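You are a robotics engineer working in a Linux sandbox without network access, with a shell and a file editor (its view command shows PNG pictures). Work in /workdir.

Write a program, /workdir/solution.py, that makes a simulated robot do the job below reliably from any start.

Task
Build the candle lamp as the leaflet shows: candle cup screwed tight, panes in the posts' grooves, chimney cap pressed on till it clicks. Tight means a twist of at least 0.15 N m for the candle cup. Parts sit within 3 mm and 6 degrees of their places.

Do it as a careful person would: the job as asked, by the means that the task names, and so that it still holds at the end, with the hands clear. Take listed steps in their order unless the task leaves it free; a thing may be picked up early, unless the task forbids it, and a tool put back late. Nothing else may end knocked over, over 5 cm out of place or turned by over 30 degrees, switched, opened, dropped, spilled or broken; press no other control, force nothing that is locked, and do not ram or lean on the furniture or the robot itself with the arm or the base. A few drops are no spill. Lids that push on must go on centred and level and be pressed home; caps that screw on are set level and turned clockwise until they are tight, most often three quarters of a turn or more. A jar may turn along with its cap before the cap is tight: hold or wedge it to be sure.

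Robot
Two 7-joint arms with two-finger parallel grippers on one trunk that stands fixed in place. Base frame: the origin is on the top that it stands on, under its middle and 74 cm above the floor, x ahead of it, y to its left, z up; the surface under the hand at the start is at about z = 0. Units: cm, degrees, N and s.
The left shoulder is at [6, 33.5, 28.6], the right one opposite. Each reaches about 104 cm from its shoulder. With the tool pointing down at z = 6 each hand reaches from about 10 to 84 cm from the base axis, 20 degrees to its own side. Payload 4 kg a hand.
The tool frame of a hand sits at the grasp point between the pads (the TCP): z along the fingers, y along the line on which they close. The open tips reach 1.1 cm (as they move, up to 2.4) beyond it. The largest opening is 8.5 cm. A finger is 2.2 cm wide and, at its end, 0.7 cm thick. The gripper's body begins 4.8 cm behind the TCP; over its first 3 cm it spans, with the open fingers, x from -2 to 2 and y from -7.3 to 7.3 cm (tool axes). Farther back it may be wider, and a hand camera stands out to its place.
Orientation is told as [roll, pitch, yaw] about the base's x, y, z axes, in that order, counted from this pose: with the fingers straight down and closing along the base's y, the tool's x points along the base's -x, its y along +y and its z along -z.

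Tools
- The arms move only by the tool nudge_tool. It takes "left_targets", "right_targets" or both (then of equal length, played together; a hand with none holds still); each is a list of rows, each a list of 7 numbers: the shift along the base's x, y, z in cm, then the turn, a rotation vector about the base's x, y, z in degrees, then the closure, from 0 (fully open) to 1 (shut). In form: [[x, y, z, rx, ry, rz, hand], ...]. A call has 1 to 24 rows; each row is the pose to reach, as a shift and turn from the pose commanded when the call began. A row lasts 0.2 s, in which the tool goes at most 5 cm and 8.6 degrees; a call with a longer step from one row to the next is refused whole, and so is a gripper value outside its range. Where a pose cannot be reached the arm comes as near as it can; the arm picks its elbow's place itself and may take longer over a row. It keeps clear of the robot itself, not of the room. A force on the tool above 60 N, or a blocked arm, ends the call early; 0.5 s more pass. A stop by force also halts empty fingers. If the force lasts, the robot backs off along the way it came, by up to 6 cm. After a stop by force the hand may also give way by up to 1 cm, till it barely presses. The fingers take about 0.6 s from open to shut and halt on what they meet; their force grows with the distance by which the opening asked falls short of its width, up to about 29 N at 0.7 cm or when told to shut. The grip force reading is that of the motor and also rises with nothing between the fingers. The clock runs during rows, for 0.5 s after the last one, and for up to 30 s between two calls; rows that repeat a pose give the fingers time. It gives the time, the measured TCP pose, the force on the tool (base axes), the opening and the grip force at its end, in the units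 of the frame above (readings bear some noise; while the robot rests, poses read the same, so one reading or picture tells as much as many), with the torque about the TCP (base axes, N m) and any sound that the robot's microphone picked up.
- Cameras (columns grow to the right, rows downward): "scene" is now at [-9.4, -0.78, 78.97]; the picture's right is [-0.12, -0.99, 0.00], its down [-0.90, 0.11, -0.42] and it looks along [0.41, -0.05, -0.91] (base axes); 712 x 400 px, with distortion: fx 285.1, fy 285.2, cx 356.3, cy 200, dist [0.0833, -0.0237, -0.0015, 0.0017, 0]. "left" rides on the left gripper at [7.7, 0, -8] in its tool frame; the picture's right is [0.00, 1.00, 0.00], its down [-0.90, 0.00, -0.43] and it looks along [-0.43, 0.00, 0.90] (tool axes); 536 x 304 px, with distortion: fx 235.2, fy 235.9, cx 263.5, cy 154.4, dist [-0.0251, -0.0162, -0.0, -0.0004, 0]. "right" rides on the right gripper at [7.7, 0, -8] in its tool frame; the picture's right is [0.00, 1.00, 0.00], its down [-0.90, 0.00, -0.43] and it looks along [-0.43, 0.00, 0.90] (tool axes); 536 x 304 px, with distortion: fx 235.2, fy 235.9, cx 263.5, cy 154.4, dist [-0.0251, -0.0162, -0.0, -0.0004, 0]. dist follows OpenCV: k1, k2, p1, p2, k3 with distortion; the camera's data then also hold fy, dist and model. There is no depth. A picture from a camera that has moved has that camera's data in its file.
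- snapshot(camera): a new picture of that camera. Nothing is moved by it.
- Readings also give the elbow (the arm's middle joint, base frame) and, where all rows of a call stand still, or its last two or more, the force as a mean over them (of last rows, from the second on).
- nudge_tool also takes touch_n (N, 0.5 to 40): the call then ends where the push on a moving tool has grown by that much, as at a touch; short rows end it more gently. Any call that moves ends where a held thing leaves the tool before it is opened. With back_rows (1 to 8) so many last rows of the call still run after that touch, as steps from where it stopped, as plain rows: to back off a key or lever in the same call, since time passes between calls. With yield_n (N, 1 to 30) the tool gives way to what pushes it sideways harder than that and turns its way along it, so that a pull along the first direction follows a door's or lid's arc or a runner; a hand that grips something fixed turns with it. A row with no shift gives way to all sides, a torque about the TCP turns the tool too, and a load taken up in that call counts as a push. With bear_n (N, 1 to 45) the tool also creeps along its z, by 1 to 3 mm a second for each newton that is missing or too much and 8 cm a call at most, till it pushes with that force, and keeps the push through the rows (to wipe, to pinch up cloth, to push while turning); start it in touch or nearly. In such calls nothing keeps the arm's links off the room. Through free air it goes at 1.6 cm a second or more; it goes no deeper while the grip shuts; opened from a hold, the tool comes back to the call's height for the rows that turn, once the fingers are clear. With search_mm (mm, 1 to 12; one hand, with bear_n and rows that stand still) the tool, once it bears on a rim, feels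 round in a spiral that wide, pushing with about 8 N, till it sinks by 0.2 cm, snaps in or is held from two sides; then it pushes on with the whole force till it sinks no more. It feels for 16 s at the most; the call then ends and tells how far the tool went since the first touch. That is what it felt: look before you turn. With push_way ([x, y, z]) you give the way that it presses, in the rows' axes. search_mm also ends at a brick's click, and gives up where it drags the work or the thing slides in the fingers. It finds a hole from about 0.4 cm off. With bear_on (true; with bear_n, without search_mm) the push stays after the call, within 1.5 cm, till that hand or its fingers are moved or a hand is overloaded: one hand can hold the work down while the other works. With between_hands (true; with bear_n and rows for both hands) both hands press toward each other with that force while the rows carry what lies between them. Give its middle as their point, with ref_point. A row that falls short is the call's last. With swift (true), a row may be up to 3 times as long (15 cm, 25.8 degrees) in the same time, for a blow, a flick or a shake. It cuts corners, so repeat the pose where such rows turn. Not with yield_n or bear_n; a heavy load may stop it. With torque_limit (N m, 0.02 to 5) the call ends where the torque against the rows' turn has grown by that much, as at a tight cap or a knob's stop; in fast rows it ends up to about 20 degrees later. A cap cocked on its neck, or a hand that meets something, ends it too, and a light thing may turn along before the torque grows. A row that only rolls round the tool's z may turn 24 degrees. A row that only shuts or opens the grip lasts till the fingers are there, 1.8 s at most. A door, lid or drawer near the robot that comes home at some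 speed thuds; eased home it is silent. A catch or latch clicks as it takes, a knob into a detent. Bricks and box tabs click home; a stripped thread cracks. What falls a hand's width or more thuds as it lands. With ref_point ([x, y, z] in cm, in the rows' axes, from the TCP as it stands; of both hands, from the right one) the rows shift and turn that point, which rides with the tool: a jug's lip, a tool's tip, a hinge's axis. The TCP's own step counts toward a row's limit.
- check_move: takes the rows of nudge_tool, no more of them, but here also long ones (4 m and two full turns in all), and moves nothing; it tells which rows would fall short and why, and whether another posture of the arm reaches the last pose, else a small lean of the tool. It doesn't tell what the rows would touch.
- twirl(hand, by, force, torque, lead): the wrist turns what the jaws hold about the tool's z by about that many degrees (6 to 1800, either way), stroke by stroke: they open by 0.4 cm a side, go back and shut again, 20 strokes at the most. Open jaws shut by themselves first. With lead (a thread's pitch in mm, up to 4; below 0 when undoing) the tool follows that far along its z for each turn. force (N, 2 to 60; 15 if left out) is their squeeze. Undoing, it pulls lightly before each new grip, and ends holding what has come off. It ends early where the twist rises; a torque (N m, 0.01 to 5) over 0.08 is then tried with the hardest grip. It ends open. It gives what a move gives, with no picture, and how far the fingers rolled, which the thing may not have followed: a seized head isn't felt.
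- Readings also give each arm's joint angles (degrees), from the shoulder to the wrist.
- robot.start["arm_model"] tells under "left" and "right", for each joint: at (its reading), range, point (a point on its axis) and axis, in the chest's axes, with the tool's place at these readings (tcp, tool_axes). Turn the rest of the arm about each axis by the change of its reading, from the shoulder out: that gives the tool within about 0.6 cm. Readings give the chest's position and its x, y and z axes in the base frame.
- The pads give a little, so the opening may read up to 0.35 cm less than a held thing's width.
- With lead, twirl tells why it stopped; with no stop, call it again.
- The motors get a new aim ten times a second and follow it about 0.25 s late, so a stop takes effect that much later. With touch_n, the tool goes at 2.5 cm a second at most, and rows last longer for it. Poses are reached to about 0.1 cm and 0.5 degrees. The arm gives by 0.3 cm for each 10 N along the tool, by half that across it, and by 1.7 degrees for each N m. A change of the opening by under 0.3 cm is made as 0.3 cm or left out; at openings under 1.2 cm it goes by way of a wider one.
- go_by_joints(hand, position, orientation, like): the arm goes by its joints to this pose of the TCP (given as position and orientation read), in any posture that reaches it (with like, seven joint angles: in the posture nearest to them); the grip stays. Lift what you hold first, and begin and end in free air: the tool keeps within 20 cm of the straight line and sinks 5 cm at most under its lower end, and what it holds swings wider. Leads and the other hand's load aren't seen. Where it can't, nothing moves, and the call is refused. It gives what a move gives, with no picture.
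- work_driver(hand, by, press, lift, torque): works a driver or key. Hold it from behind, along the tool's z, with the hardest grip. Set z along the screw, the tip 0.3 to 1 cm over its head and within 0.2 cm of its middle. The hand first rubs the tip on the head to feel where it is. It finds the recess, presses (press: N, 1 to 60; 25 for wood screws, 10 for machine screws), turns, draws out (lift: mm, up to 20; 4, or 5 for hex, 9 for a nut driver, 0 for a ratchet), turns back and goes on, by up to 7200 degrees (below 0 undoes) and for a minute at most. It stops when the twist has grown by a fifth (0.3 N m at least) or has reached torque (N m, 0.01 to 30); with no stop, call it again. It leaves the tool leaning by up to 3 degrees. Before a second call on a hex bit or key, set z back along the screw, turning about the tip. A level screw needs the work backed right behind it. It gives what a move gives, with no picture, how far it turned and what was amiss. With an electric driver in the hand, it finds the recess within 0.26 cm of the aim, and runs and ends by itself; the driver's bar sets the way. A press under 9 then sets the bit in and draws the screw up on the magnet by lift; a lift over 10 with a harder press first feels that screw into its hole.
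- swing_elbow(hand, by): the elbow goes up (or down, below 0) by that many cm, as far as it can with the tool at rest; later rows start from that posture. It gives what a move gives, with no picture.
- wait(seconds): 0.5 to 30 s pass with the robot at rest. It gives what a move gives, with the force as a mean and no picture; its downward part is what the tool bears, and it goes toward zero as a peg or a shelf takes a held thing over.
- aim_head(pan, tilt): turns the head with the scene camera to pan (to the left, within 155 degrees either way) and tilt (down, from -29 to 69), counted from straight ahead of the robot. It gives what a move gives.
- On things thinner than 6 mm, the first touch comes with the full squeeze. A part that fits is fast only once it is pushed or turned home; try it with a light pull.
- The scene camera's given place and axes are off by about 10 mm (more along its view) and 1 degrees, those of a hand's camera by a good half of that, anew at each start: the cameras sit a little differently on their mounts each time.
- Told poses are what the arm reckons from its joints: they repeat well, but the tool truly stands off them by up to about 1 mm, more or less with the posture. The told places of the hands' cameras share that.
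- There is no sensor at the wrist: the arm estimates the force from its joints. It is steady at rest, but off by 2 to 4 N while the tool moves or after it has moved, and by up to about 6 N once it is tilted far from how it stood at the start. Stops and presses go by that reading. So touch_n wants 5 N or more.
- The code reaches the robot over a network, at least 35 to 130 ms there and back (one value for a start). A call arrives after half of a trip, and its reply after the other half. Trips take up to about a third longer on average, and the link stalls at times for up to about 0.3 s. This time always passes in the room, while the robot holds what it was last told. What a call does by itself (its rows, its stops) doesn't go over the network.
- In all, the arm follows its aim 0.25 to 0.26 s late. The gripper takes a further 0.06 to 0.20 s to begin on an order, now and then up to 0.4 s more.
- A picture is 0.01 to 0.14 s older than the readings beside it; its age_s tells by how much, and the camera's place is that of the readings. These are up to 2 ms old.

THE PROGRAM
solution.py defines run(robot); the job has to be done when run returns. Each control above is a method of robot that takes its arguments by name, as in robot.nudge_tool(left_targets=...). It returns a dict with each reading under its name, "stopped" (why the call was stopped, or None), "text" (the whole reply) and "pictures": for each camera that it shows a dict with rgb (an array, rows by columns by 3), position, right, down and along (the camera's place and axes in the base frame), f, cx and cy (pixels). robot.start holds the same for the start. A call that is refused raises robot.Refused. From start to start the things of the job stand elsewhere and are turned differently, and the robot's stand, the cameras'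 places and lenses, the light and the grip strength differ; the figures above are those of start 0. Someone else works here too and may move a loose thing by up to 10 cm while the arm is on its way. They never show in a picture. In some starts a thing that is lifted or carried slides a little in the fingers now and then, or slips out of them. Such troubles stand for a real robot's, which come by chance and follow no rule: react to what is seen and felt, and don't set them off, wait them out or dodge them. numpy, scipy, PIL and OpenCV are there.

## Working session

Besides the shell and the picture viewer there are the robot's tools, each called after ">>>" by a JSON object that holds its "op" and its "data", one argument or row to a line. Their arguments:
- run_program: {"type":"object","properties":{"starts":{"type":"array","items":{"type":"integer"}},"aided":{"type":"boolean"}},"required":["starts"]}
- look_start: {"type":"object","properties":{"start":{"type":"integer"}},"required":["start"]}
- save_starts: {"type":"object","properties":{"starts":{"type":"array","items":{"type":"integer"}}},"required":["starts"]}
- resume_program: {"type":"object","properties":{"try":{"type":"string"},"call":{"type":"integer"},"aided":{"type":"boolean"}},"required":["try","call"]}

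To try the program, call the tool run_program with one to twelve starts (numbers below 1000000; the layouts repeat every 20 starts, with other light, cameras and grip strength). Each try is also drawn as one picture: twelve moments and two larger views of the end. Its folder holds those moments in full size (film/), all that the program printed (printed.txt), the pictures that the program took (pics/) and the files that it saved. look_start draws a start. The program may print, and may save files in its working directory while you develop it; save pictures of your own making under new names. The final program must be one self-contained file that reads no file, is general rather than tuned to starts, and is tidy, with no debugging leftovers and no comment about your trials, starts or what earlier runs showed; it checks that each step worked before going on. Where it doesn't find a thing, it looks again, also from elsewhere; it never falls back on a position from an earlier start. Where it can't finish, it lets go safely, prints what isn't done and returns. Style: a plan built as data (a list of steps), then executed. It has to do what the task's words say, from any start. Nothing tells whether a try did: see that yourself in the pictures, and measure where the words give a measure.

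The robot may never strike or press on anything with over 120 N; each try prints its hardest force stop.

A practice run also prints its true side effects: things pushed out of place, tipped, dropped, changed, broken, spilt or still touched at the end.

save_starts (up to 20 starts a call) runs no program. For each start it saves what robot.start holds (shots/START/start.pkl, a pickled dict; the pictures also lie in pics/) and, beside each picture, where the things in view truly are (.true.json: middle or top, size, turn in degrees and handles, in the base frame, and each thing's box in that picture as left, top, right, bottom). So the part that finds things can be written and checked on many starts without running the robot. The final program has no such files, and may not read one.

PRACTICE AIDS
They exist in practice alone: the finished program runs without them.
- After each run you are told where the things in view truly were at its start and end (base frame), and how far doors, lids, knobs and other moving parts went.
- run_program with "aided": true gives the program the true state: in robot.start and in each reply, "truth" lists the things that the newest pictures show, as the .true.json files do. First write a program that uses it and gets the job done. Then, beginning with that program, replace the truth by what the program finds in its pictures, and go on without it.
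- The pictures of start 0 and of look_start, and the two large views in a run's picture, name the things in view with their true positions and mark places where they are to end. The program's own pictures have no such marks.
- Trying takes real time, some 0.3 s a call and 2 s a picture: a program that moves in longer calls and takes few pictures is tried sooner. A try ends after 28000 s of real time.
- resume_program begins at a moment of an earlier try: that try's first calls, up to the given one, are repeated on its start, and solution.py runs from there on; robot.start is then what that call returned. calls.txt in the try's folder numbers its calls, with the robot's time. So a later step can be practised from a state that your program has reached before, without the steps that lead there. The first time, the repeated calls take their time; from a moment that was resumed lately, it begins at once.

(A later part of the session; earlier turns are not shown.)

```bash
cd /workdir; cat > show.py <<'E'
import pickle,sys,numpy as np,cv2
from PIL import Image
ims=[]
for s in range(20):
    d=pickle.load(open(f'shots/{s}/start.pkl','rb'))
    ims.append(d['pictures']['scene']['rgb'])
for k in range(0,20,4):
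    g=np.vstack([np.hstack(ims[k:k+2]),np.hstack(ims[k+2:k+4])])
    Image.fromarray(g).save(f'/tmp/m{k}.png')
Image.fromarray(cv2.resize(ims[0][20:300,200:500],None,fx=4,fy=4,interpolation=cv2.INTER_CUBIC)).save('/tmp/z.png')
E
python3 show.py
python3 - <<'E'
import json
for s in range(20):
    t=json.load(open(f'/workdir/shots/{s}/pics/000_scene.true.json'))['things']
    print(s)
    for x in t: print('   ',x['name'],x['centre'],x['size'],x['yaw'],x['tilt'],x['foot_top_z'])
E
```

```text
0
    lamp foot [32.1, -9.1, 1.7] [11.4, 11.4, 3.3] -107.0 0 [0.0, 3.3]
    drip dish [44.7, 4.2, 0.5] [4.5, 4.5, 0.9] -7.0 0 [0.0, 0.9]
    lamp candle [44.1, -5.3, 2.5] [2.0, 2.0, 5.0] -101.0 0 [0.0, 5.0]
    grooved post [21.2, 1.9, 8.2] [1.8, 1.8, 13.7] 96.0 0 [1.3, 15.0]
    grooved post [25.8, 6.4, 8.2] [1.8, 1.8, 13.7] -174.0 0 [1.3, 15.0]
    grooved post [31.1, 2.9, 8.2] [1.8, 1.8, 13.7] 96.0 0 [1.3, 15.0]
    grooved post [35.7, 7.4, 8.2] [1.8, 1.8, 13.7] 96.0 0 [1.3, 15.0]
    amber pane [25.0, -23.4, 6.9] [7.1, 0.3, 11.3] -103.0 1 [1.2, 12.5]
    amber pane [30.1, -24.6, 6.9] [7.1, 0.3, 11.3] -103.0 1 [1.2, 12.5]
    amber pane [34.7, -25.7, 6.9] [7.1, 0.3, 11.3] -103.0 1 [1.2, 12.5]
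    amber pane [39.6, -26.9, 6.9] [7.1, 0.3, 11.3] -103.0 1 [1.2, 12.5]
    lamp top frame [8.2, -20.4, 0.6] [11.4, 11.4, 1.2] -93.0 0 [0.0, 1.2]
    lamp roof [38.5, 17.8, 3.3] [12.4, 12.4, 6.6] -92.0 0 [0.0, 6.6]
    candle cup [16.5, -11.2, 1.5] [2.7, 2.7, 3.0] -1.0 0 [0.0, 3.0]
    chimney cap [11.7, 3.9, 1.1] [4.4, 4.4, 2.1] 47.0 0 [0.0, 2.1]
    fondue fork [26.6, 25.2, 9.3] [1.1, 1.1, 16.2] -90.0 0 [1.2, 17.4]
1
    lamp foot [29.5, 0.6, 1.7] [11.4, 11.4, 3.3] -90.0 0 [0.0, 3.3]
    drip dish [43.1, 9.2, 0.5] [4.5, 4.5, 0.9] -94.0 0 [0.0, 0.9]
    lamp candle [42.7, 1.4, 2.5] [2.0, 2.0, 5.0] 77.0 0 [0.0, 5.0]
    grooved post [18.2, 12.5, 8.2] [1.8, 1.8, 13.7] 92.0 0 [1.3, 15.0]
    grooved post [23.1, 16.7, 8.2] [1.8, 1.8, 13.7] -178.0 0 [1.3, 15.0]
    grooved post [28.2, 12.8, 8.2] [1.8, 1.8, 13.7] 92.0 0 [1.3, 15.0]
    grooved post [33.1, 17.0, 8.2] [1.8, 1.8, 13.7] 92.0 0 [1.3, 15.0]
    amber pane [23.9, -11.3, 6.9] [7.1, 0.3, 11.3] -90.0 1 [1.2, 12.5]
    amber pane [29.1, -11.3, 6.9] [7.1, 0.3, 11.3] -90.0 1 [1.2, 12.5]
    amber pane [33.9, -11.3, 6.9] [7.1, 0.3, 11.3] -90.0 1 [1.2, 12.5]
    amber pane [38.9, -11.3, 6.9] [7.1, 0.3, 11.3] -90.0 1 [1.2, 12.5]
    lamp top frame [9.3, -12.1, 0.6] [11.4, 11.4, 1.2] 80.0 0 [0.0, 1.2]
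    lamp roof [39.9, 27.6, 3.3] [12.4, 12.4, 6.6] 179.0 0 [0.0, 6.6]
    candle cup [45.1, -9.6, 1.5] [2.7, 2.7, 3.0] 118.0 0 [0.0, 3.0]
    chimney cap [12.9, -0.3, 1.1] [4.4, 4.4, 2.1] -134.0 0 [0.0, 2.1]
    fondue leaflet [49.5, 58.0, 13.3] [42.0, 19.3, 26.5] -90.0 0 [0.0, 26.5]
2
    lamp foot [32.0, 2.4, 1.7] [11.4, 11.4, 3.3] -177.0 0 [0.0, 3.3]
    drip dish [26.5, 27.6, 0.5] [4.5, 4.5, 0.9] 12.0 0 [0.0, 0.9]
    lamp candle [45.3, 0.3, 2.5] [2.0, 2.0, 5.0] -117.0 0 [0.0, 5.0]
    grooved post [21.0, 12.6, 8.2] [1.8, 1.8, 13.7] 90.0 0 [1.3, 15.0]
    grooved post [26.0, 16.6, 8.2] [1.8, 1.8, 13.7] 180.0 0 [1.3, 15.0]
    grooved post [31.0, 12.6, 8.2] [1.8, 1.8, 13.7] 90.0 0 [1.3, 15.0]
    grooved post [36.0, 16.6, 8.2] [1.8, 1.8, 13.7] 90.0 0 [1.3, 15.0]
    amber pane [29.6, -10.7, 6.9] [7.1, 0.3, 11.3] -94.0 1 [1.2, 12.5]
    amber pane [34.8, -11.1, 6.9] [7.1, 0.3, 11.3] -94.0 1 [1.2, 12.5]
    amber pane [39.5, -11.4, 6.9] [7.1, 0.3, 11.3] -94.0 1 [1.2, 12.5]
    amber pane [44.5, -11.7, 6.9] [7.1, 0.3, 11.3] -94.0 1 [1.2, 12.5]
    lamp top frame [14.0, -20.1, 0.6] [11.4, 11.4, 1.2] 163.0 0 [0.0, 1.2]
    lamp roof [39.4, 27.4, 3.3] [12.4, 12.4, 6.6] -85.0 0 [0.0, 6.6]
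    candle cup [6.3, 9.5, 1.5] [2.7, 2.7, 3.0] -135.0 0 [0.0, 3.0]
    chimney cap [12.7, 0.8, 1.1] [4.4, 4.4, 2.1] 23.0 0 [0.0, 2.1]
    pane holder [37.2, -11.2, 1.4] [9.0, 20.0, 2.8] -94.0 0 [0.0, 2.8]
3
    lamp foot [29.5, -8.0, 1.7] [11.4, 11.4, 3.3] -90.0 0 [0.0, 3.3]
    drip dish [41.3, -7.8, 0.5] [4.5, 4.5, 0.9] 45.0 0 [0.0, 0.9]
    lamp candle [14.7, 7.8, 2.5] [2.0, 2.0, 5.0] 40.0 0 [0.0, 5.0]
    grooved post [20.4, 1.6, 8.2] [1.8, 1.8, 13.7] 92.0 0 [1.3, 15.0]
    grooved post [25.3, 5.7, 8.2] [1.8, 1.8, 13.7] -178.0 0 [1.3, 15.0]
    grooved post [30.4, 1.9, 8.2] [1.8, 1.8, 13.7] 92.0 0 [1.3, 15.0]
    grooved post [35.3, 6.0, 8.2] [1.8, 1.8, 13.7] 92.0 0 [1.3, 15.0]
    amber pane [23.2, -22.4, 6.9] [7.1, 0.3, 11.3] -93.0 1 [1.2, 12.5]
    amber pane [28.4, -22.6, 6.9] [7.1, 0.3, 11.3] -93.0 1 [1.2, 12.5]
    amber pane [33.2, -22.9, 6.9] [7.1, 0.3, 11.3] -93.0 1 [1.2, 12.5]
    amber pane [38.2, -23.1, 6.9] [7.1, 0.3, 11.3] -93.0 1 [1.2, 12.5]
    lamp top frame [24.3, -36.0, 0.6] [11.4, 11.4, 1.2] -176.0 0 [0.0, 1.2]
    lamp roof [49.3, 17.5, 3.3] [12.4, 12.4, 6.6] -86.0 0 [0.0, 6.6]
    candle cup [14.6, -13.1, 1.5] [2.7, 2.7, 3.0] 79.0 0 [0.0, 3.0]
    chimney cap [1.9, -15.2, 1.1] [4.4, 4.4, 2.1] 82.0 0 [0.0, 2.1]
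    lamp leaflet [57.4, -13.9, 13.3] [42.0, 19.3, 26.5] -87.0 0 [0.0, 26.5]
4
    lamp foot [26.9, -3.0, 1.7] [11.4, 11.4, 3.3] -79.0 0 [0.0, 3.3]
    drip dish [17.7, 20.7, 0.5] [4.5, 4.5, 0.9] 25.0 0 [0.0, 0.9]
    lamp candle [43.6, -6.3, 2.5] [2.0, 2.0, 5.0] 71.0 0 [0.0, 5.0]
    grooved post [22.1, 8.9, 8.2] [1.8, 1.8, 13.7] 90.0 0 [1.3, 15.0]
    grooved post [27.1, 13.0, 8.2] [1.8, 1.8, 13.7] -180.0 0 [1.3, 15.0]
    grooved post [32.1, 9.0, 8.2] [1.8, 1.8, 13.7] 90.0 0 [1.3, 15.0]
    grooved post [37.1, 13.0, 8.2] [1.8, 1.8, 13.7] 90.0 0 [1.3, 15.0]
    amber pane [26.3, -23.5, 6.9] [7.1, 0.3, 11.3] -66.0 1 [1.2, 12.5]
    amber pane [31.1, -21.4, 6.9] [7.1, 0.3, 11.3] -66.0 1 [1.2, 12.5]
    amber pane [35.5, -19.5, 6.9] [7.1, 0.3, 11.3] -66.0 1 [1.2, 12.5]
    amber pane [40.1, -17.5, 6.9] [7.1, 0.3, 11.3] -66.0 1 [1.2, 12.5]
    lamp top frame [9.7, -15.4, 0.6] [11.4, 11.4, 1.2] -50.0 0 [0.0, 1.2]
    lamp roof [38.5, 22.8, 3.3] [12.4, 12.4, 6.6] -92.0 0 [0.0, 6.6]
    candle cup [44.3, 10.8, 1.5] [2.7, 2.7, 3.0] 82.0 0 [0.0, 3.0]
    chimney cap [15.0, 1.2, 1.1] [4.4, 4.4, 2.1] 4.0 0 [0.0, 2.1]
    fondue fork [26.6, 30.2, 9.3] [1.1, 1.1, 16.2] -90.0 0 [1.2, 17.4]
5
    lamp foot [32.2, 10.9, 1.7] [11.4, 11.4, 3.3] -87.0 0 [0.0, 3.3]
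    drip dish [22.0, 35.5, 0.5] [4.5, 4.5, 0.9] -11.0 0 [0.0, 0.9]
    lamp candle [18.2, 7.2, 2.5] [2.0, 2.0, 5.0] -175.0 0 [0.0, 5.0]
    grooved post [21.0, 22.6, 8.2] [1.8, 1.8, 13.7] 90.0 0 [1.3, 15.0]
    grooved post [26.0, 26.6, 8.2] [1.8, 1.8, 13.7] 180.0 0 [1.3, 15.0]
    grooved post [31.0, 22.6, 8.2] [1.8, 1.8, 13.7] 90.0 0 [1.3, 15.0]
    grooved post [36.0, 26.6, 8.2] [1.8, 1.8, 13.7] 90.0 0 [1.3, 15.0]
    amber pane [26.5, -1.3, 6.9] [7.1, 0.3, 11.3] -94.0 1 [1.2, 12.5]
    amber pane [31.7, -1.6, 6.9] [7.1, 0.3, 11.3] -94.0 1 [1.2, 12.5]
    amber pane [36.5, -1.9, 6.9] [7.1, 0.3, 11.3] -94.0 1 [1.2, 12.5]
    amber pane [41.5, -2.2, 6.9] [7.1, 0.3, 11.3] -94.0 1 [1.2, 12.5]
    lamp top frame [13.8, -12.6, 0.6] [11.4, 11.4, 1.2] 138.0 0 [0.0, 1.2]
    lamp roof [37.6, 37.3, 3.3] [12.4, 12.4, 6.6] -97.0 0 [0.0, 6.6]
    candle cup [38.8, -13.8, 1.5] [2.7, 2.7, 3.0] 15.0 0 [0.0, 3.0]
    chimney cap [18.3, 15.8, 1.1] [4.4, 4.4, 2.1] -44.0 0 [0.0, 2.1]
    fondue leaflet [49.5, 68.0, 13.3] [42.0, 19.3, 26.5] -90.0 0 [0.0, 26.5]
6
    lamp foot [7.9, -13.5, 1.7] [11.4, 11.4, 3.3] 91.0 0 [0.0, 3.3]
    drip dish [44.3, -1.0, 0.5] [4.5, 4.5, 0.9] -63.0 0 [0.0, 0.9]
    lamp candle [41.9, 7.7, 2.5] [2.0, 2.0, 5.0] 149.0 0 [0.0, 5.0]
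    grooved post [21.0, 2.6, 8.2] [1.8, 1.8, 13.7] 90.0 0 [1.3, 15.0]
    grooved post [26.0, 6.6, 8.2] [1.8, 1.8, 13.7] 180.0 0 [1.3, 15.0]
    grooved post [31.0, 2.6, 8.2] [1.8, 1.8, 13.7] 90.0 0 [1.3, 15.0]
    grooved post [36.0, 6.6, 8.2] [1.8, 1.8, 13.7] 90.0 0 [1.3, 15.0]
    amber pane [25.0, -20.2, 6.9] [7.1, 0.3, 11.3] -96.0 1 [1.2, 12.5]
    amber pane [30.2, -20.8, 6.9] [7.1, 0.3, 11.3] -96.0 1 [1.2, 12.5]
    amber pane [35.0, -21.2, 6.9] [7.1, 0.3, 11.3] -96.0 1 [1.2, 12.5]
    amber pane [39.9, -21.8, 6.9] [7.1, 0.3, 11.3] -96.0 1 [1.2, 12.5]
    lamp top frame [20.4, -35.1, 0.6] [11.4, 11.4, 1.2] -103.0 0 [0.0, 1.2]
    lamp roof [40.3, 18.3, 3.3] [12.4, 12.4, 6.6] -88.0 0 [0.0, 6.6]
    candle cup [35.7, -5.2, 1.5] [2.7, 2.7, 3.0] -167.0 0 [0.0, 3.0]
    chimney cap [19.8, -7.1, 1.1] [4.4, 4.4, 2.1] -154.0 0 [0.0, 2.1]
    lamp leaflet [59.4, -8.0, 13.3] [42.0, 19.3, 26.5] -90.0 0 [0.0, 26.5]
7
    lamp foot [26.3, -9.8, 1.7] [11.4, 11.4, 3.3] -67.0 0 [0.0, 3.3]
    drip dish [39.0, -9.5, 0.5] [4.5, 4.5, 0.9] 139.0 0 [0.0, 0.9]
    lamp candle [12.3, 7.1, 2.5] [2.0, 2.0, 5.0] 36.0 0 [0.0, 5.0]
    grooved post [21.0, 2.6, 8.2] [1.8, 1.8, 13.7] 90.0 0 [1.3, 15.0]
    grooved post [26.0, 6.6, 8.2] [1.8, 1.8, 13.7] 180.0 0 [1.3, 15.0]
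    grooved post [31.0, 2.6, 8.2] [1.8, 1.8, 13.7] 90.0 0 [1.3, 15.0]
    grooved post [36.0, 6.6, 8.2] [1.8, 1.8, 13.7] 90.0 0 [1.3, 15.0]
    amber pane [24.8, -25.8, 6.9] [7.1, 0.3, 11.3] -82.0 1 [1.2, 12.5]
    amber pane [30.0, -25.1, 6.9] [7.1, 0.3, 11.3] -82.0 1 [1.2, 12.5]
    amber pane [34.7, -24.4, 6.9] [7.1, 0.3, 11.3] -82.0 1 [1.2, 12.5]
    amber pane [39.7, -23.8, 6.9] [7.1, 0.3, 11.3] -82.0 1 [1.2, 12.5]
    lamp top frame [0.4, -15.8, 0.6] [11.4, 11.4, 1.2] 16.0 0 [0.0, 1.2]
    lamp roof [39.5, 17.0, 3.3] [12.4, 12.4, 6.6] 93.0 0 [0.0, 6.6]
    candle cup [14.7, -3.7, 1.5] [2.7, 2.7, 3.0] 63.0 0 [0.0, 3.0]
    chimney cap [26.8, 17.6, 1.1] [4.4, 4.4, 2.1] 96.0 0 [0.0, 2.1]
    lamp leaflet [59.3, -1.5, 13.3] [42.0, 19.3, 26.5] -91.0 0 [0.0, 26.5]
8
    lamp foot [30.1, -7.6, 1.7] [11.4, 11.4, 3.3] -95.0 0 [0.0, 3.3]
    drip dish [17.9, 14.2, 0.5] [4.5, 4.5, 0.9] -173.0 0 [0.0, 0.9]
    lamp candle [19.4, -4.9, 2.5] [2.0, 2.0, 5.0] 126.0 0 [0.0, 5.0]
    grooved post [21.0, 2.6, 8.2] [1.8, 1.8, 13.7] 90.0 0 [1.3, 15.0]
    grooved post [26.0, 6.6, 8.2] [1.8, 1.8, 13.7] 180.0 0 [1.3, 15.0]
    grooved post [31.0, 2.6, 8.2] [1.8, 1.8, 13.7] 90.0 0 [1.3, 15.0]
    grooved post [36.0, 6.6, 8.2] [1.8, 1.8, 13.7] 90.0 0 [1.3, 15.0]
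    amber pane [22.7, -20.5, 6.9] [7.1, 0.3, 11.3] -93.0 1 [1.2, 12.5]
    amber pane [27.9, -20.8, 6.9] [7.1, 0.3, 11.3] -93.0 1 [1.2, 12.5]
    amber pane [32.7, -21.1, 6.9] [7.1, 0.3, 11.3] -93.0 1 [1.2, 12.5]
    amber pane [37.7, -21.3, 6.9] [7.1, 0.3, 11.3] -93.0 1 [1.2, 12.5]
    lamp top frame [18.2, -33.7, 0.6] [11.4, 11.4, 1.2] -176.0 0 [0.0, 1.2]
    lamp roof [37.9, 17.2, 3.3] [12.4, 12.4, 6.6] -93.0 0 [0.0, 6.6]
    candle cup [16.0, -19.5, 1.5] [2.7, 2.7, 3.0] -110.0 0 [0.0, 3.0]
    chimney cap [13.8, -9.8, 1.1] [4.4, 4.4, 2.1] -86.0 0 [0.0, 2.1]
    lamp leaflet [56.7, 0.8, 13.3] [42.0, 19.3, 26.5] -91.0 0 [0.0, 26.5]
9
    lamp foot [23.9, -7.1, 1.7] [11.4, 11.4, 3.3] 93.0 0 [0.0, 3.3]
    drip dish [40.8, -10.2, 0.5] [4.5, 4.5, 0.9] -73.0 0 [0.0, 0.9]
    lamp candle [34.1, -7.4, 2.5] [2.0, 2.0, 5.0] 178.0 0 [0.0, 5.0]
    grooved post [21.0, 2.9, 8.2] [1.8, 1.8, 13.7] 87.0 0 [1.3, 15.0]
    grooved post [26.2, 6.7, 8.2] [1.8, 1.8, 13.7] 177.0 0 [1.3, 15.0]
    grooved post [31.0, 2.4, 8.2] [1.8, 1.8, 13.7] 87.0 0 [1.3, 15.0]
    grooved post [36.2, 6.2, 8.2] [1.8, 1.8, 13.7] 87.0 0 [1.3, 15.0]
    amber pane [23.3, -20.7, 6.9] [7.1, 0.3, 11.3] -86.0 1 [1.2, 12.5]
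    amber pane [28.5, -20.3, 6.9] [7.1, 0.3, 11.3] -86.0 1 [1.2, 12.5]
    amber pane [33.3, -20.0, 6.9] [7.1, 0.3, 11.3] -86.0 1 [1.2, 12.5]
    amber pane [38.3, -19.6, 6.9] [7.1, 0.3, 11.3] -86.0 1 [1.2, 12.5]
    lamp top frame [24.2, -35.7, 0.6] [11.4, 11.4, 1.2] -88.0 0 [0.0, 1.2]
    lamp roof [38.4, 16.8, 3.3] [12.4, 12.4, 6.6] -178.0 0 [0.0, 6.6]
    candle cup [10.9, -12.7, 1.5] [2.7, 2.7, 3.0] -47.0 0 [0.0, 3.0]
    chimney cap [13.6, -22.8, 1.1] [4.4, 4.4, 2.1] -104.0 0 [0.0, 2.1]
    lamp leaflet [58.5, -11.5, 13.3] [42.0, 19.3, 26.5] -91.0 0 [0.0, 26.5]
10
    lamp foot [29.9, -36.9, 1.7] [11.4, 11.4, 3.3] -97.0 0 [0.0, 3.3]
    drip dish [40.8, -30.2, 0.5] [4.5, 4.5, 0.9] -91.0 0 [0.0, 0.9]
    lamp candle [54.5, -11.6, 2.5] [2.0, 2.0, 5.0] -148.0 0 [0.0, 5.0]
    grooved post [13.4, -26.6, 8.2] [1.8, 1.8, 13.7] 93.0 0 [1.3, 15.0]
    grooved post [18.1, -22.4, 8.2] [1.8, 1.8, 13.7] -177.0 0 [1.3, 15.0]
    grooved post [23.4, -26.1, 8.2] [1.8, 1.8, 13.7] 93.0 0 [1.3, 15.0]
    grooved post [28.1, -21.8, 8.2] [1.8, 1.8, 13.7] 93.0 0 [1.3, 15.0]
    amber pane [23.9, -51.3, 6.9] [7.1, 0.3, 11.3] -90.0 1 [1.2, 12.5]
    amber pane [29.1, -51.3, 6.9] [7.1, 0.3, 11.3] -90.0 1 [1.2, 12.5]
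    amber pane [33.9, -51.3, 6.9] [7.1, 0.3, 11.3] -90.0 1 [1.2, 12.5]
    amber pane [38.9, -51.3, 6.9] [7.1, 0.3, 11.3] -90.0 1 [1.2, 12.5]
    lamp top frame [10.9, -50.2, 0.6] [11.4, 11.4, 1.2] 163.0 0 [0.0, 1.2]
    lamp roof [38.5, -12.2, 3.3] [12.4, 12.4, 6.6] -92.0 0 [0.0, 6.6]
    candle cup [43.6, -37.3, 1.5] [2.7, 2.7, 3.0] -148.0 0 [0.0, 3.0]
    chimney cap [25.1, -62.9, 1.1] [4.4, 4.4, 2.1] -153.0 0 [0.0, 2.1]
    fondue leaflet [49.5, 18.0, 13.3] [42.0, 19.3, 26.5] -90.0 0 [0.0, 26.5]
11
    lamp foot [36.1, -38.9, 1.7] [11.4, 11.4, 3.3] -8.0 0 [0.0, 3.3]
    drip dish [23.4, -39.4, 0.5] [4.5, 4.5, 0.9] 61.0 0 [0.0, 0.9]
    lamp candle [27.0, -65.4, 2.5] [2.0, 2.0, 5.0] 54.0 0 [0.0, 5.0]
    grooved post [25.5, -28.2, 8.2] [1.8, 1.8, 13.7] 88.0 0 [1.3, 15.0]
    grooved post [30.6, -24.3, 8.2] [1.8, 1.8, 13.7] 178.0 0 [1.3, 15.0]
    grooved post [35.5, -28.5, 8.2] [1.8, 1.8, 13.7] 88.0 0 [1.3, 15.0]
    grooved post [40.6, -24.7, 8.2] [1.8, 1.8, 13.7] 88.0 0 [1.3, 15.0]
    amber pane [24.4, -51.5, 6.9] [7.1, 0.3, 11.3] -90.0 1 [1.2, 12.5]
    amber pane [29.6, -51.5, 6.9] [7.1, 0.3, 11.3] -90.0 1 [1.2, 12.5]
    amber pane [34.4, -51.5, 6.9] [7.1, 0.3, 11.3] -90.0 1 [1.2, 12.5]
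    amber pane [39.4, -51.6, 6.9] [7.1, 0.3, 11.3] -90.0 1 [1.2, 12.5]
    lamp top frame [10.0, -62.0, 0.6] [11.4, 11.4, 1.2] -138.0 0 [0.0, 1.2]
    lamp roof [37.9, -14.1, 3.3] [12.4, 12.4, 6.6] -89.0 0 [0.0, 6.6]
    candle cup [13.5, -24.1, 1.5] [2.7, 2.7, 3.0] -22.0 0 [0.0, 3.0]
    chimney cap [15.0, -36.5, 1.1] [4.4, 4.4, 2.1] -141.0 0 [0.0, 2.1]
    fondue fork [26.6, 0.8, 9.3] [1.1, 1.1, 16.2] -90.0 0 [1.2, 17.4]
12
    lamp foot [29.5, -8.0, 1.7] [11.4, 11.4, 3.3] -90.0 0 [0.0, 3.3]
    drip dish [44.3, -0.6, 0.5] [4.5, 4.5, 0.9] -91.0 0 [0.0, 0.9]
    lamp candle [45.2, -33.1, 2.5] [2.0, 2.0, 5.0] -172.0 0 [0.0, 5.0]
    grooved post [19.7, 2.2, 8.2] [1.8, 1.8, 13.7] 87.0 0 [1.3, 15.0]
    grooved post [24.9, 5.9, 8.2] [1.8, 1.8, 13.7] 177.0 0 [1.3, 15.0]
    grooved post [29.7, 1.7, 8.2] [1.8, 1.8, 13.7] 87.0 0 [1.3, 15.0]
    grooved post [34.9, 5.4, 8.2] [1.8, 1.8, 13.7] 87.0 0 [1.3, 15.0]
    amber pane [22.3, -19.8, 6.9] [7.1, 0.3, 11.3] -93.0 1 [1.2, 12.5]
    amber pane [27.5, -20.1, 6.9] [7.1, 0.3, 11.3] -93.0 1 [1.2, 12.5]
    amber pane [32.3, -20.3, 6.9] [7.1, 0.3, 11.3] -93.0 1 [1.2, 12.5]
    amber pane [37.3, -20.6, 6.9] [7.1, 0.3, 11.3] -93.0 1 [1.2, 12.5]
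    lamp top frame [23.1, -35.7, 0.6] [11.4, 11.4, 1.2] -92.0 0 [0.0, 1.2]
    lamp roof [37.5, 17.8, 3.3] [12.4, 12.4, 6.6] -86.0 0 [0.0, 6.6]
    candle cup [44.0, 7.3, 1.5] [2.7, 2.7, 3.0] -158.0 0 [0.0, 3.0]
    chimney cap [42.3, -10.9, 1.1] [4.4, 4.4, 2.1] -76.0 0 [0.0, 2.1]
    lamp leaflet [59.9, -6.7, 13.3] [42.0, 19.3, 26.5] -89.0 0 [0.0, 26.5]
13
    lamp foot [35.9, -37.6, 1.7] [11.4, 11.4, 3.3] 85.0 0 [0.0, 3.3]
    drip dish [41.4, -23.9, 0.5] [4.5, 4.5, 0.9] 87.0 0 [0.0, 0.9]
    lamp candle [37.4, -62.6, 2.5] [2.0, 2.0, 5.0] -35.0 0 [0.0, 5.0]
    grooved post [18.9, -27.3, 8.2] [1.8, 1.8, 13.7] 90.0 0 [1.3, 15.0]
    grooved post [23.8, -23.3, 8.2] [1.8, 1.8, 13.7] -180.0 0 [1.3, 15.0]
    grooved post [28.9, -27.2, 8.2] [1.8, 1.8, 13.7] 90.0 0 [1.3, 15.0]
    grooved post [33.8, -23.2, 8.2] [1.8, 1.8, 13.7] 90.0 0 [1.3, 15.0]
    amber pane [23.9, -52.8, 6.9] [7.1, 0.3, 11.3] -90.0 1 [1.2, 12.5]
    amber pane [29.1, -52.8, 6.9] [7.1, 0.3, 11.3] -90.0 1 [1.2, 12.5]
    amber pane [33.9, -52.8, 6.9] [7.1, 0.3, 11.3] -90.0 1 [1.2, 12.5]
    amber pane [38.9, -52.8, 6.9] [7.1, 0.3, 11.3] -90.0 1 [1.2, 12.5]
    lamp top frame [11.1, -61.5, 0.6] [11.4, 11.4, 1.2] -22.0 0 [0.0, 1.2]
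    lamp roof [39.5, -12.4, 3.3] [12.4, 12.4, 6.6] -86.0 0 [0.0, 6.6]
    candle cup [27.9, -14.9, 1.5] [2.7, 2.7, 3.0] -144.0 0 [0.0, 3.0]
    carousel vane [44.3, -75.8, 2.9] [7.7, 3.3, 2.9] 0.0 0 [1.5, 4.4]
    lamp leaflet [60.1, -41.0, 13.3] [42.0, 19.3, 26.5] -90.0 0 [0.0, 26.5]
14
    lamp foot [31.3, 1.1, 1.7] [11.4, 11.4, 3.3] -89.0 0 [0.0, 3.3]
    drip dish [45.0, 14.5, 0.5] [4.5, 4.5, 0.9] -109.0 0 [0.0, 0.9]
    lamp candle [43.2, 1.1, 2.5] [2.0, 2.0, 5.0] 67.0 0 [0.0, 5.0]
    grooved post [21.3, 11.5, 8.2] [1.8, 1.8, 13.7] 89.0 0 [1.3, 15.0]
    grooved post [26.4, 15.4, 8.2] [1.8, 1.8, 13.7] 179.0 0 [1.3, 15.0]
    grooved post [31.3, 11.2, 8.2] [1.8, 1.8, 13.7] 89.0 0 [1.3, 15.0]
    grooved post [36.4, 15.1, 8.2] [1.8, 1.8, 13.7] 89.0 0 [1.3, 15.0]
    amber pane [22.7, -11.4, 6.9] [7.1, 0.3, 11.3] -88.0 1 [1.2, 12.5]
    amber pane [27.9, -11.3, 6.9] [7.1, 0.3, 11.3] -88.0 1 [1.2, 12.5]
    amber pane [32.6, -11.1, 6.9] [7.1, 0.3, 11.3] -88.0 1 [1.2, 12.5]
    amber pane [37.6, -11.0, 6.9] [7.1, 0.3, 11.3] -88.0 1 [1.2, 12.5]
    lamp top frame [10.7, -16.6, 0.6] [11.4, 11.4, 1.2] -64.0 0 [0.0, 1.2]
    lamp roof [37.5, 27.6, 3.3] [12.4, 12.4, 6.6] -86.0 0 [0.0, 6.6]
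    candle cup [15.7, 8.6, 1.5] [2.7, 2.7, 3.0] 24.0 0 [0.0, 3.0]
    chimney cap [25.2, 22.8, 1.1] [4.4, 4.4, 2.1] -28.0 0 [0.0, 2.1]
    lamp leaflet [59.9, 1.5, 13.3] [42.0, 19.3, 26.5] -89.0 0 [0.0, 26.5]
15
    lamp foot [29.5, 2.0, 1.7] [11.4, 11.4, 3.3] -90.0 0 [0.0, 3.3]
    drip dish [40.4, 12.3, 0.5] [4.5, 4.5, 0.9] -118.0 0 [0.0, 0.9]
    lamp candle [33.7, -21.1, 2.5] [2.0, 2.0, 5.0] 61.0 0 [0.0, 5.0]
    grooved post [18.1, 11.4, 8.2] [1.8, 1.8, 13.7] 89.0 0 [1.3, 15.0]
    grooved post [23.2, 15.3, 8.2] [1.8, 1.8, 13.7] 179.0 0 [1.3, 15.0]
    grooved post [28.1, 11.2, 8.2] [1.8, 1.8, 13.7] 89.0 0 [1.3, 15.0]
    grooved post [33.2, 15.1, 8.2] [1.8, 1.8, 13.7] 89.0 0 [1.3, 15.0]
    amber pane [21.4, -11.2, 6.9] [7.1, 0.3, 11.3] -87.0 1 [1.2, 12.5]
    amber pane [26.6, -10.9, 6.9] [7.1, 0.3, 11.3] -87.0 1 [1.2, 12.5]
    amber pane [31.4, -10.6, 6.9] [7.1, 0.3, 11.3] -87.0 1 [1.2, 12.5]
    amber pane [36.4, -10.4, 6.9] [7.1, 0.3, 11.3] -87.0 1 [1.2, 12.5]
    lamp top frame [19.5, -25.0, 0.6] [11.4, 11.4, 1.2] -117.0 0 [0.0, 1.2]
    lamp roof [41.0, 25.9, 3.3] [12.4, 12.4, 6.6] -88.0 0 [0.0, 6.6]
    candle cup [43.5, -19.6, 1.5] [2.7, 2.7, 3.0] 7.0 0 [0.0, 3.0]
    chimney cap [45.2, -12.6, 1.1] [4.4, 4.4, 2.1] 86.0 0 [0.0, 2.1]
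    fondue fork [26.6, 35.2, 9.3] [1.1, 1.1, 16.2] -90.0 0 [1.2, 17.4]
16
    lamp foot [29.5, -3.0, 1.7] [11.4, 11.4, 3.3] -90.0 0 [0.0, 3.3]
    drip dish [43.7, -2.7, 0.5] [4.5, 4.5, 0.9] -94.0 0 [0.0, 0.9]
    lamp candle [51.2, 22.1, 2.5] [2.0, 2.0, 5.0] 88.0 0 [0.0, 5.0]
    grooved post [19.3, 6.1, 8.2] [1.8, 1.8, 13.7] 90.0 0 [1.3, 15.0]
    grooved post [24.3, 10.1, 8.2] [1.8, 1.8, 13.7] -180.0 0 [1.3, 15.0]
    grooved post [29.3, 6.1, 8.2] [1.8, 1.8, 13.7] 90.0 0 [1.3, 15.0]
    grooved post [34.3, 10.1, 8.2] [1.8, 1.8, 13.7] 90.0 0 [1.3, 15.0]
    amber pane [29.2, -15.7, 6.9] [7.1, 0.3, 11.3] -93.0 1 [1.2, 12.5]
    amber pane [34.4, -15.9, 6.9] [7.1, 0.3, 11.3] -93.0 1 [1.2, 12.5]
    amber pane [39.2, -16.1, 6.9] [7.1, 0.3, 11.3] -93.0 1 [1.2, 12.5]
    amber pane [44.2, -16.3, 6.9] [7.1, 0.3, 11.3] -93.0 1 [1.2, 12.5]
    lamp top frame [11.7, -13.0, 0.6] [11.4, 11.4, 1.2] -139.0 0 [0.0, 1.2]
    lamp roof [38.5, 22.8, 3.3] [12.4, 12.4, 6.6] -92.0 0 [0.0, 6.6]
    candle cup [42.8, 12.2, 1.5] [2.7, 2.7, 3.0] -46.0 0 [0.0, 3.0]
    chimney cap [27.8, 21.0, 1.1] [4.4, 4.4, 2.1] 161.0 0 [0.0, 2.1]
    fondue fork [26.6, 30.2, 9.3] [1.1, 1.1, 16.2] -90.0 0 [1.2, 17.4]
17
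    lamp foot [29.5, -8.0, 1.7] [11.4, 11.4, 3.3] -90.0 0 [0.0, 3.3]
    drip dish [42.8, -2.2, 0.5] [4.5, 4.5, 0.9] 44.0 0 [0.0, 0.9]
    lamp candle [9.9, -0.2, 2.5] [2.0, 2.0, 5.0] 26.0 0 [0.0, 5.0]
    grooved post [19.5, 1.8, 8.2] [1.8, 1.8, 13.7] 89.0 0 [1.3, 15.0]
    grooved post [24.5, 5.7, 8.2] [1.8, 1.8, 13.7] 179.0 0 [1.3, 15.0]
    grooved post [29.5, 1.6, 8.2] [1.8, 1.8, 13.7] 89.0 0 [1.3, 15.0]
    grooved post [34.5, 5.6, 8.2] [1.8, 1.8, 13.7] 89.0 0 [1.3, 15.0]
    amber pane [15.2, -20.5, 6.9] [7.1, 0.3, 11.3] -89.0 1 [1.2, 12.5]
    amber pane [20.4, -20.4, 6.9] [7.1, 0.3, 11.3] -89.0 1 [1.2, 12.5]
    amber pane [25.2, -20.3, 6.9] [7.1, 0.3, 11.3] -89.0 1 [1.2, 12.5]
    amber pane [30.2, -20.1, 6.9] [7.1, 0.3, 11.3] -89.0 1 [1.2, 12.5]
    lamp top frame [20.6, -36.1, 0.6] [11.4, 11.4, 1.2] -3.0 0 [0.0, 1.2]
    lamp roof [37.7, 18.6, 3.3] [12.4, 12.4, 6.6] -96.0 0 [0.0, 6.6]
    candle cup [40.7, -18.6, 1.5] [2.7, 2.7, 3.0] 168.0 0 [0.0, 3.0]
    chimney cap [11.4, 11.0, 1.1] [4.4, 4.4, 2.1] 129.0 0 [0.0, 2.1]
    lamp leaflet [59.4, -8.0, 13.3] [42.0, 19.3, 26.5] -90.0 0 [0.0, 26.5]
18
    lamp foot [26.4, -36.6, 1.7] [11.4, 11.4, 3.3] -86.0 0 [0.0, 3.3]
    drip dish [43.9, -34.1, 0.5] [4.5, 4.5, 0.9] -154.0 0 [0.0, 0.9]
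    lamp candle [37.2, -35.4, 2.5] [2.0, 2.0, 5.0] -10.0 0 [0.0, 5.0]
    grooved post [13.0, -26.7, 8.2] [1.8, 1.8, 13.7] 89.0 0 [1.3, 15.0]
    grooved post [18.0, -22.8, 8.2] [1.8, 1.8, 13.7] 179.0 0 [1.3, 15.0]
    grooved post [22.9, -26.9, 8.2] [1.8, 1.8, 13.7] 89.0 0 [1.3, 15.0]
    grooved post [28.0, -23.0, 8.2] [1.8, 1.8, 13.7] 89.0 0 [1.3, 15.0]
    amber pane [24.0, -51.8, 6.9] [7.1, 0.3, 11.3] -89.0 1 [1.2, 12.5]
    amber pane [29.2, -51.7, 6.9] [7.1, 0.3, 11.3] -89.0 1 [1.2, 12.5]
    amber pane [34.0, -51.6, 6.9] [7.1, 0.3, 11.3] -89.0 1 [1.2, 12.5]
    amber pane [39.0, -51.6, 6.9] [7.1, 0.3, 11.3] -89.0 1 [1.2, 12.5]
    lamp top frame [9.4, -61.9, 0.6] [11.4, 11.4, 1.2] -142.0 0 [0.0, 1.2]
    lamp roof [37.6, -12.2, 3.3] [12.4, 12.4, 6.6] -97.0 0 [0.0, 6.6]
    candle cup [44.5, -42.6, 1.5] [2.7, 2.7, 3.0] 67.0 0 [0.0, 3.0]
    chimney cap [11.4, -46.0, 1.1] [4.4, 4.4, 2.1] 31.0 0 [0.0, 2.1]
    fondue fork [26.6, -4.8, 9.3] [1.1, 1.1, 16.2] -90.0 0 [1.2, 17.4]
19
    lamp foot [29.3, 40.9, 1.7] [11.4, 11.4, 3.3] -92.0 0 [0.0, 3.3]
    drip dish [44.8, 55.3, 0.5] [4.5, 4.5, 0.9] 128.0 0 [0.0, 0.9]
    lamp candle [43.9, 36.1, 2.5] [2.0, 2.0, 5.0] -53.0 0 [0.0, 5.0]
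    grooved post [22.7, 53.8, 8.2] [1.8, 1.8, 13.7] 90.0 0 [1.3, 15.0]
    grooved post [27.7, 57.8, 8.2] [1.8, 1.8, 13.7] -180.0 0 [1.3, 15.0]
    grooved post [32.7, 53.8, 8.2] [1.8, 1.8, 13.7] 90.0 0 [1.3, 15.0]
    grooved post [37.7, 57.8, 8.2] [1.8, 1.8, 13.7] 90.0 0 [1.3, 15.0]
    amber pane [23.9, 28.7, 6.9] [7.1, 0.3, 11.3] -90.0 1 [1.2, 12.5]
    amber pane [29.1, 28.7, 6.9] [7.1, 0.3, 11.3] -90.0 1 [1.2, 12.5]
    amber pane [33.9, 28.7, 6.9] [7.1, 0.3, 11.3] -90.0 1 [1.2, 12.5]
    amber pane [38.9, 28.7, 6.9] [7.1, 0.3, 11.3] -90.0 1 [1.2, 12.5]
    lamp top frame [7.0, 19.2, 0.6] [11.4, 11.4, 1.2] -169.0 0 [0.0, 1.2]
    lamp roof [38.5, 68.1, 3.3] [12.4, 12.4, 6.6] -90.0 0 [0.0, 6.6]
    candle cup [40.6, 44.8, 1.5] [2.7, 2.7, 3.0] 15.0 0 [0.0, 3.0]
    chimney cap [10.2, 42.8, 1.1] [4.4, 4.4, 2.1] 5.0 0 [0.0, 2.1]
    carousel vane [44.4, 4.2, 2.9] [7.7, 3.3, 2.9] 0.0 0 [1.5, 4.4]
```

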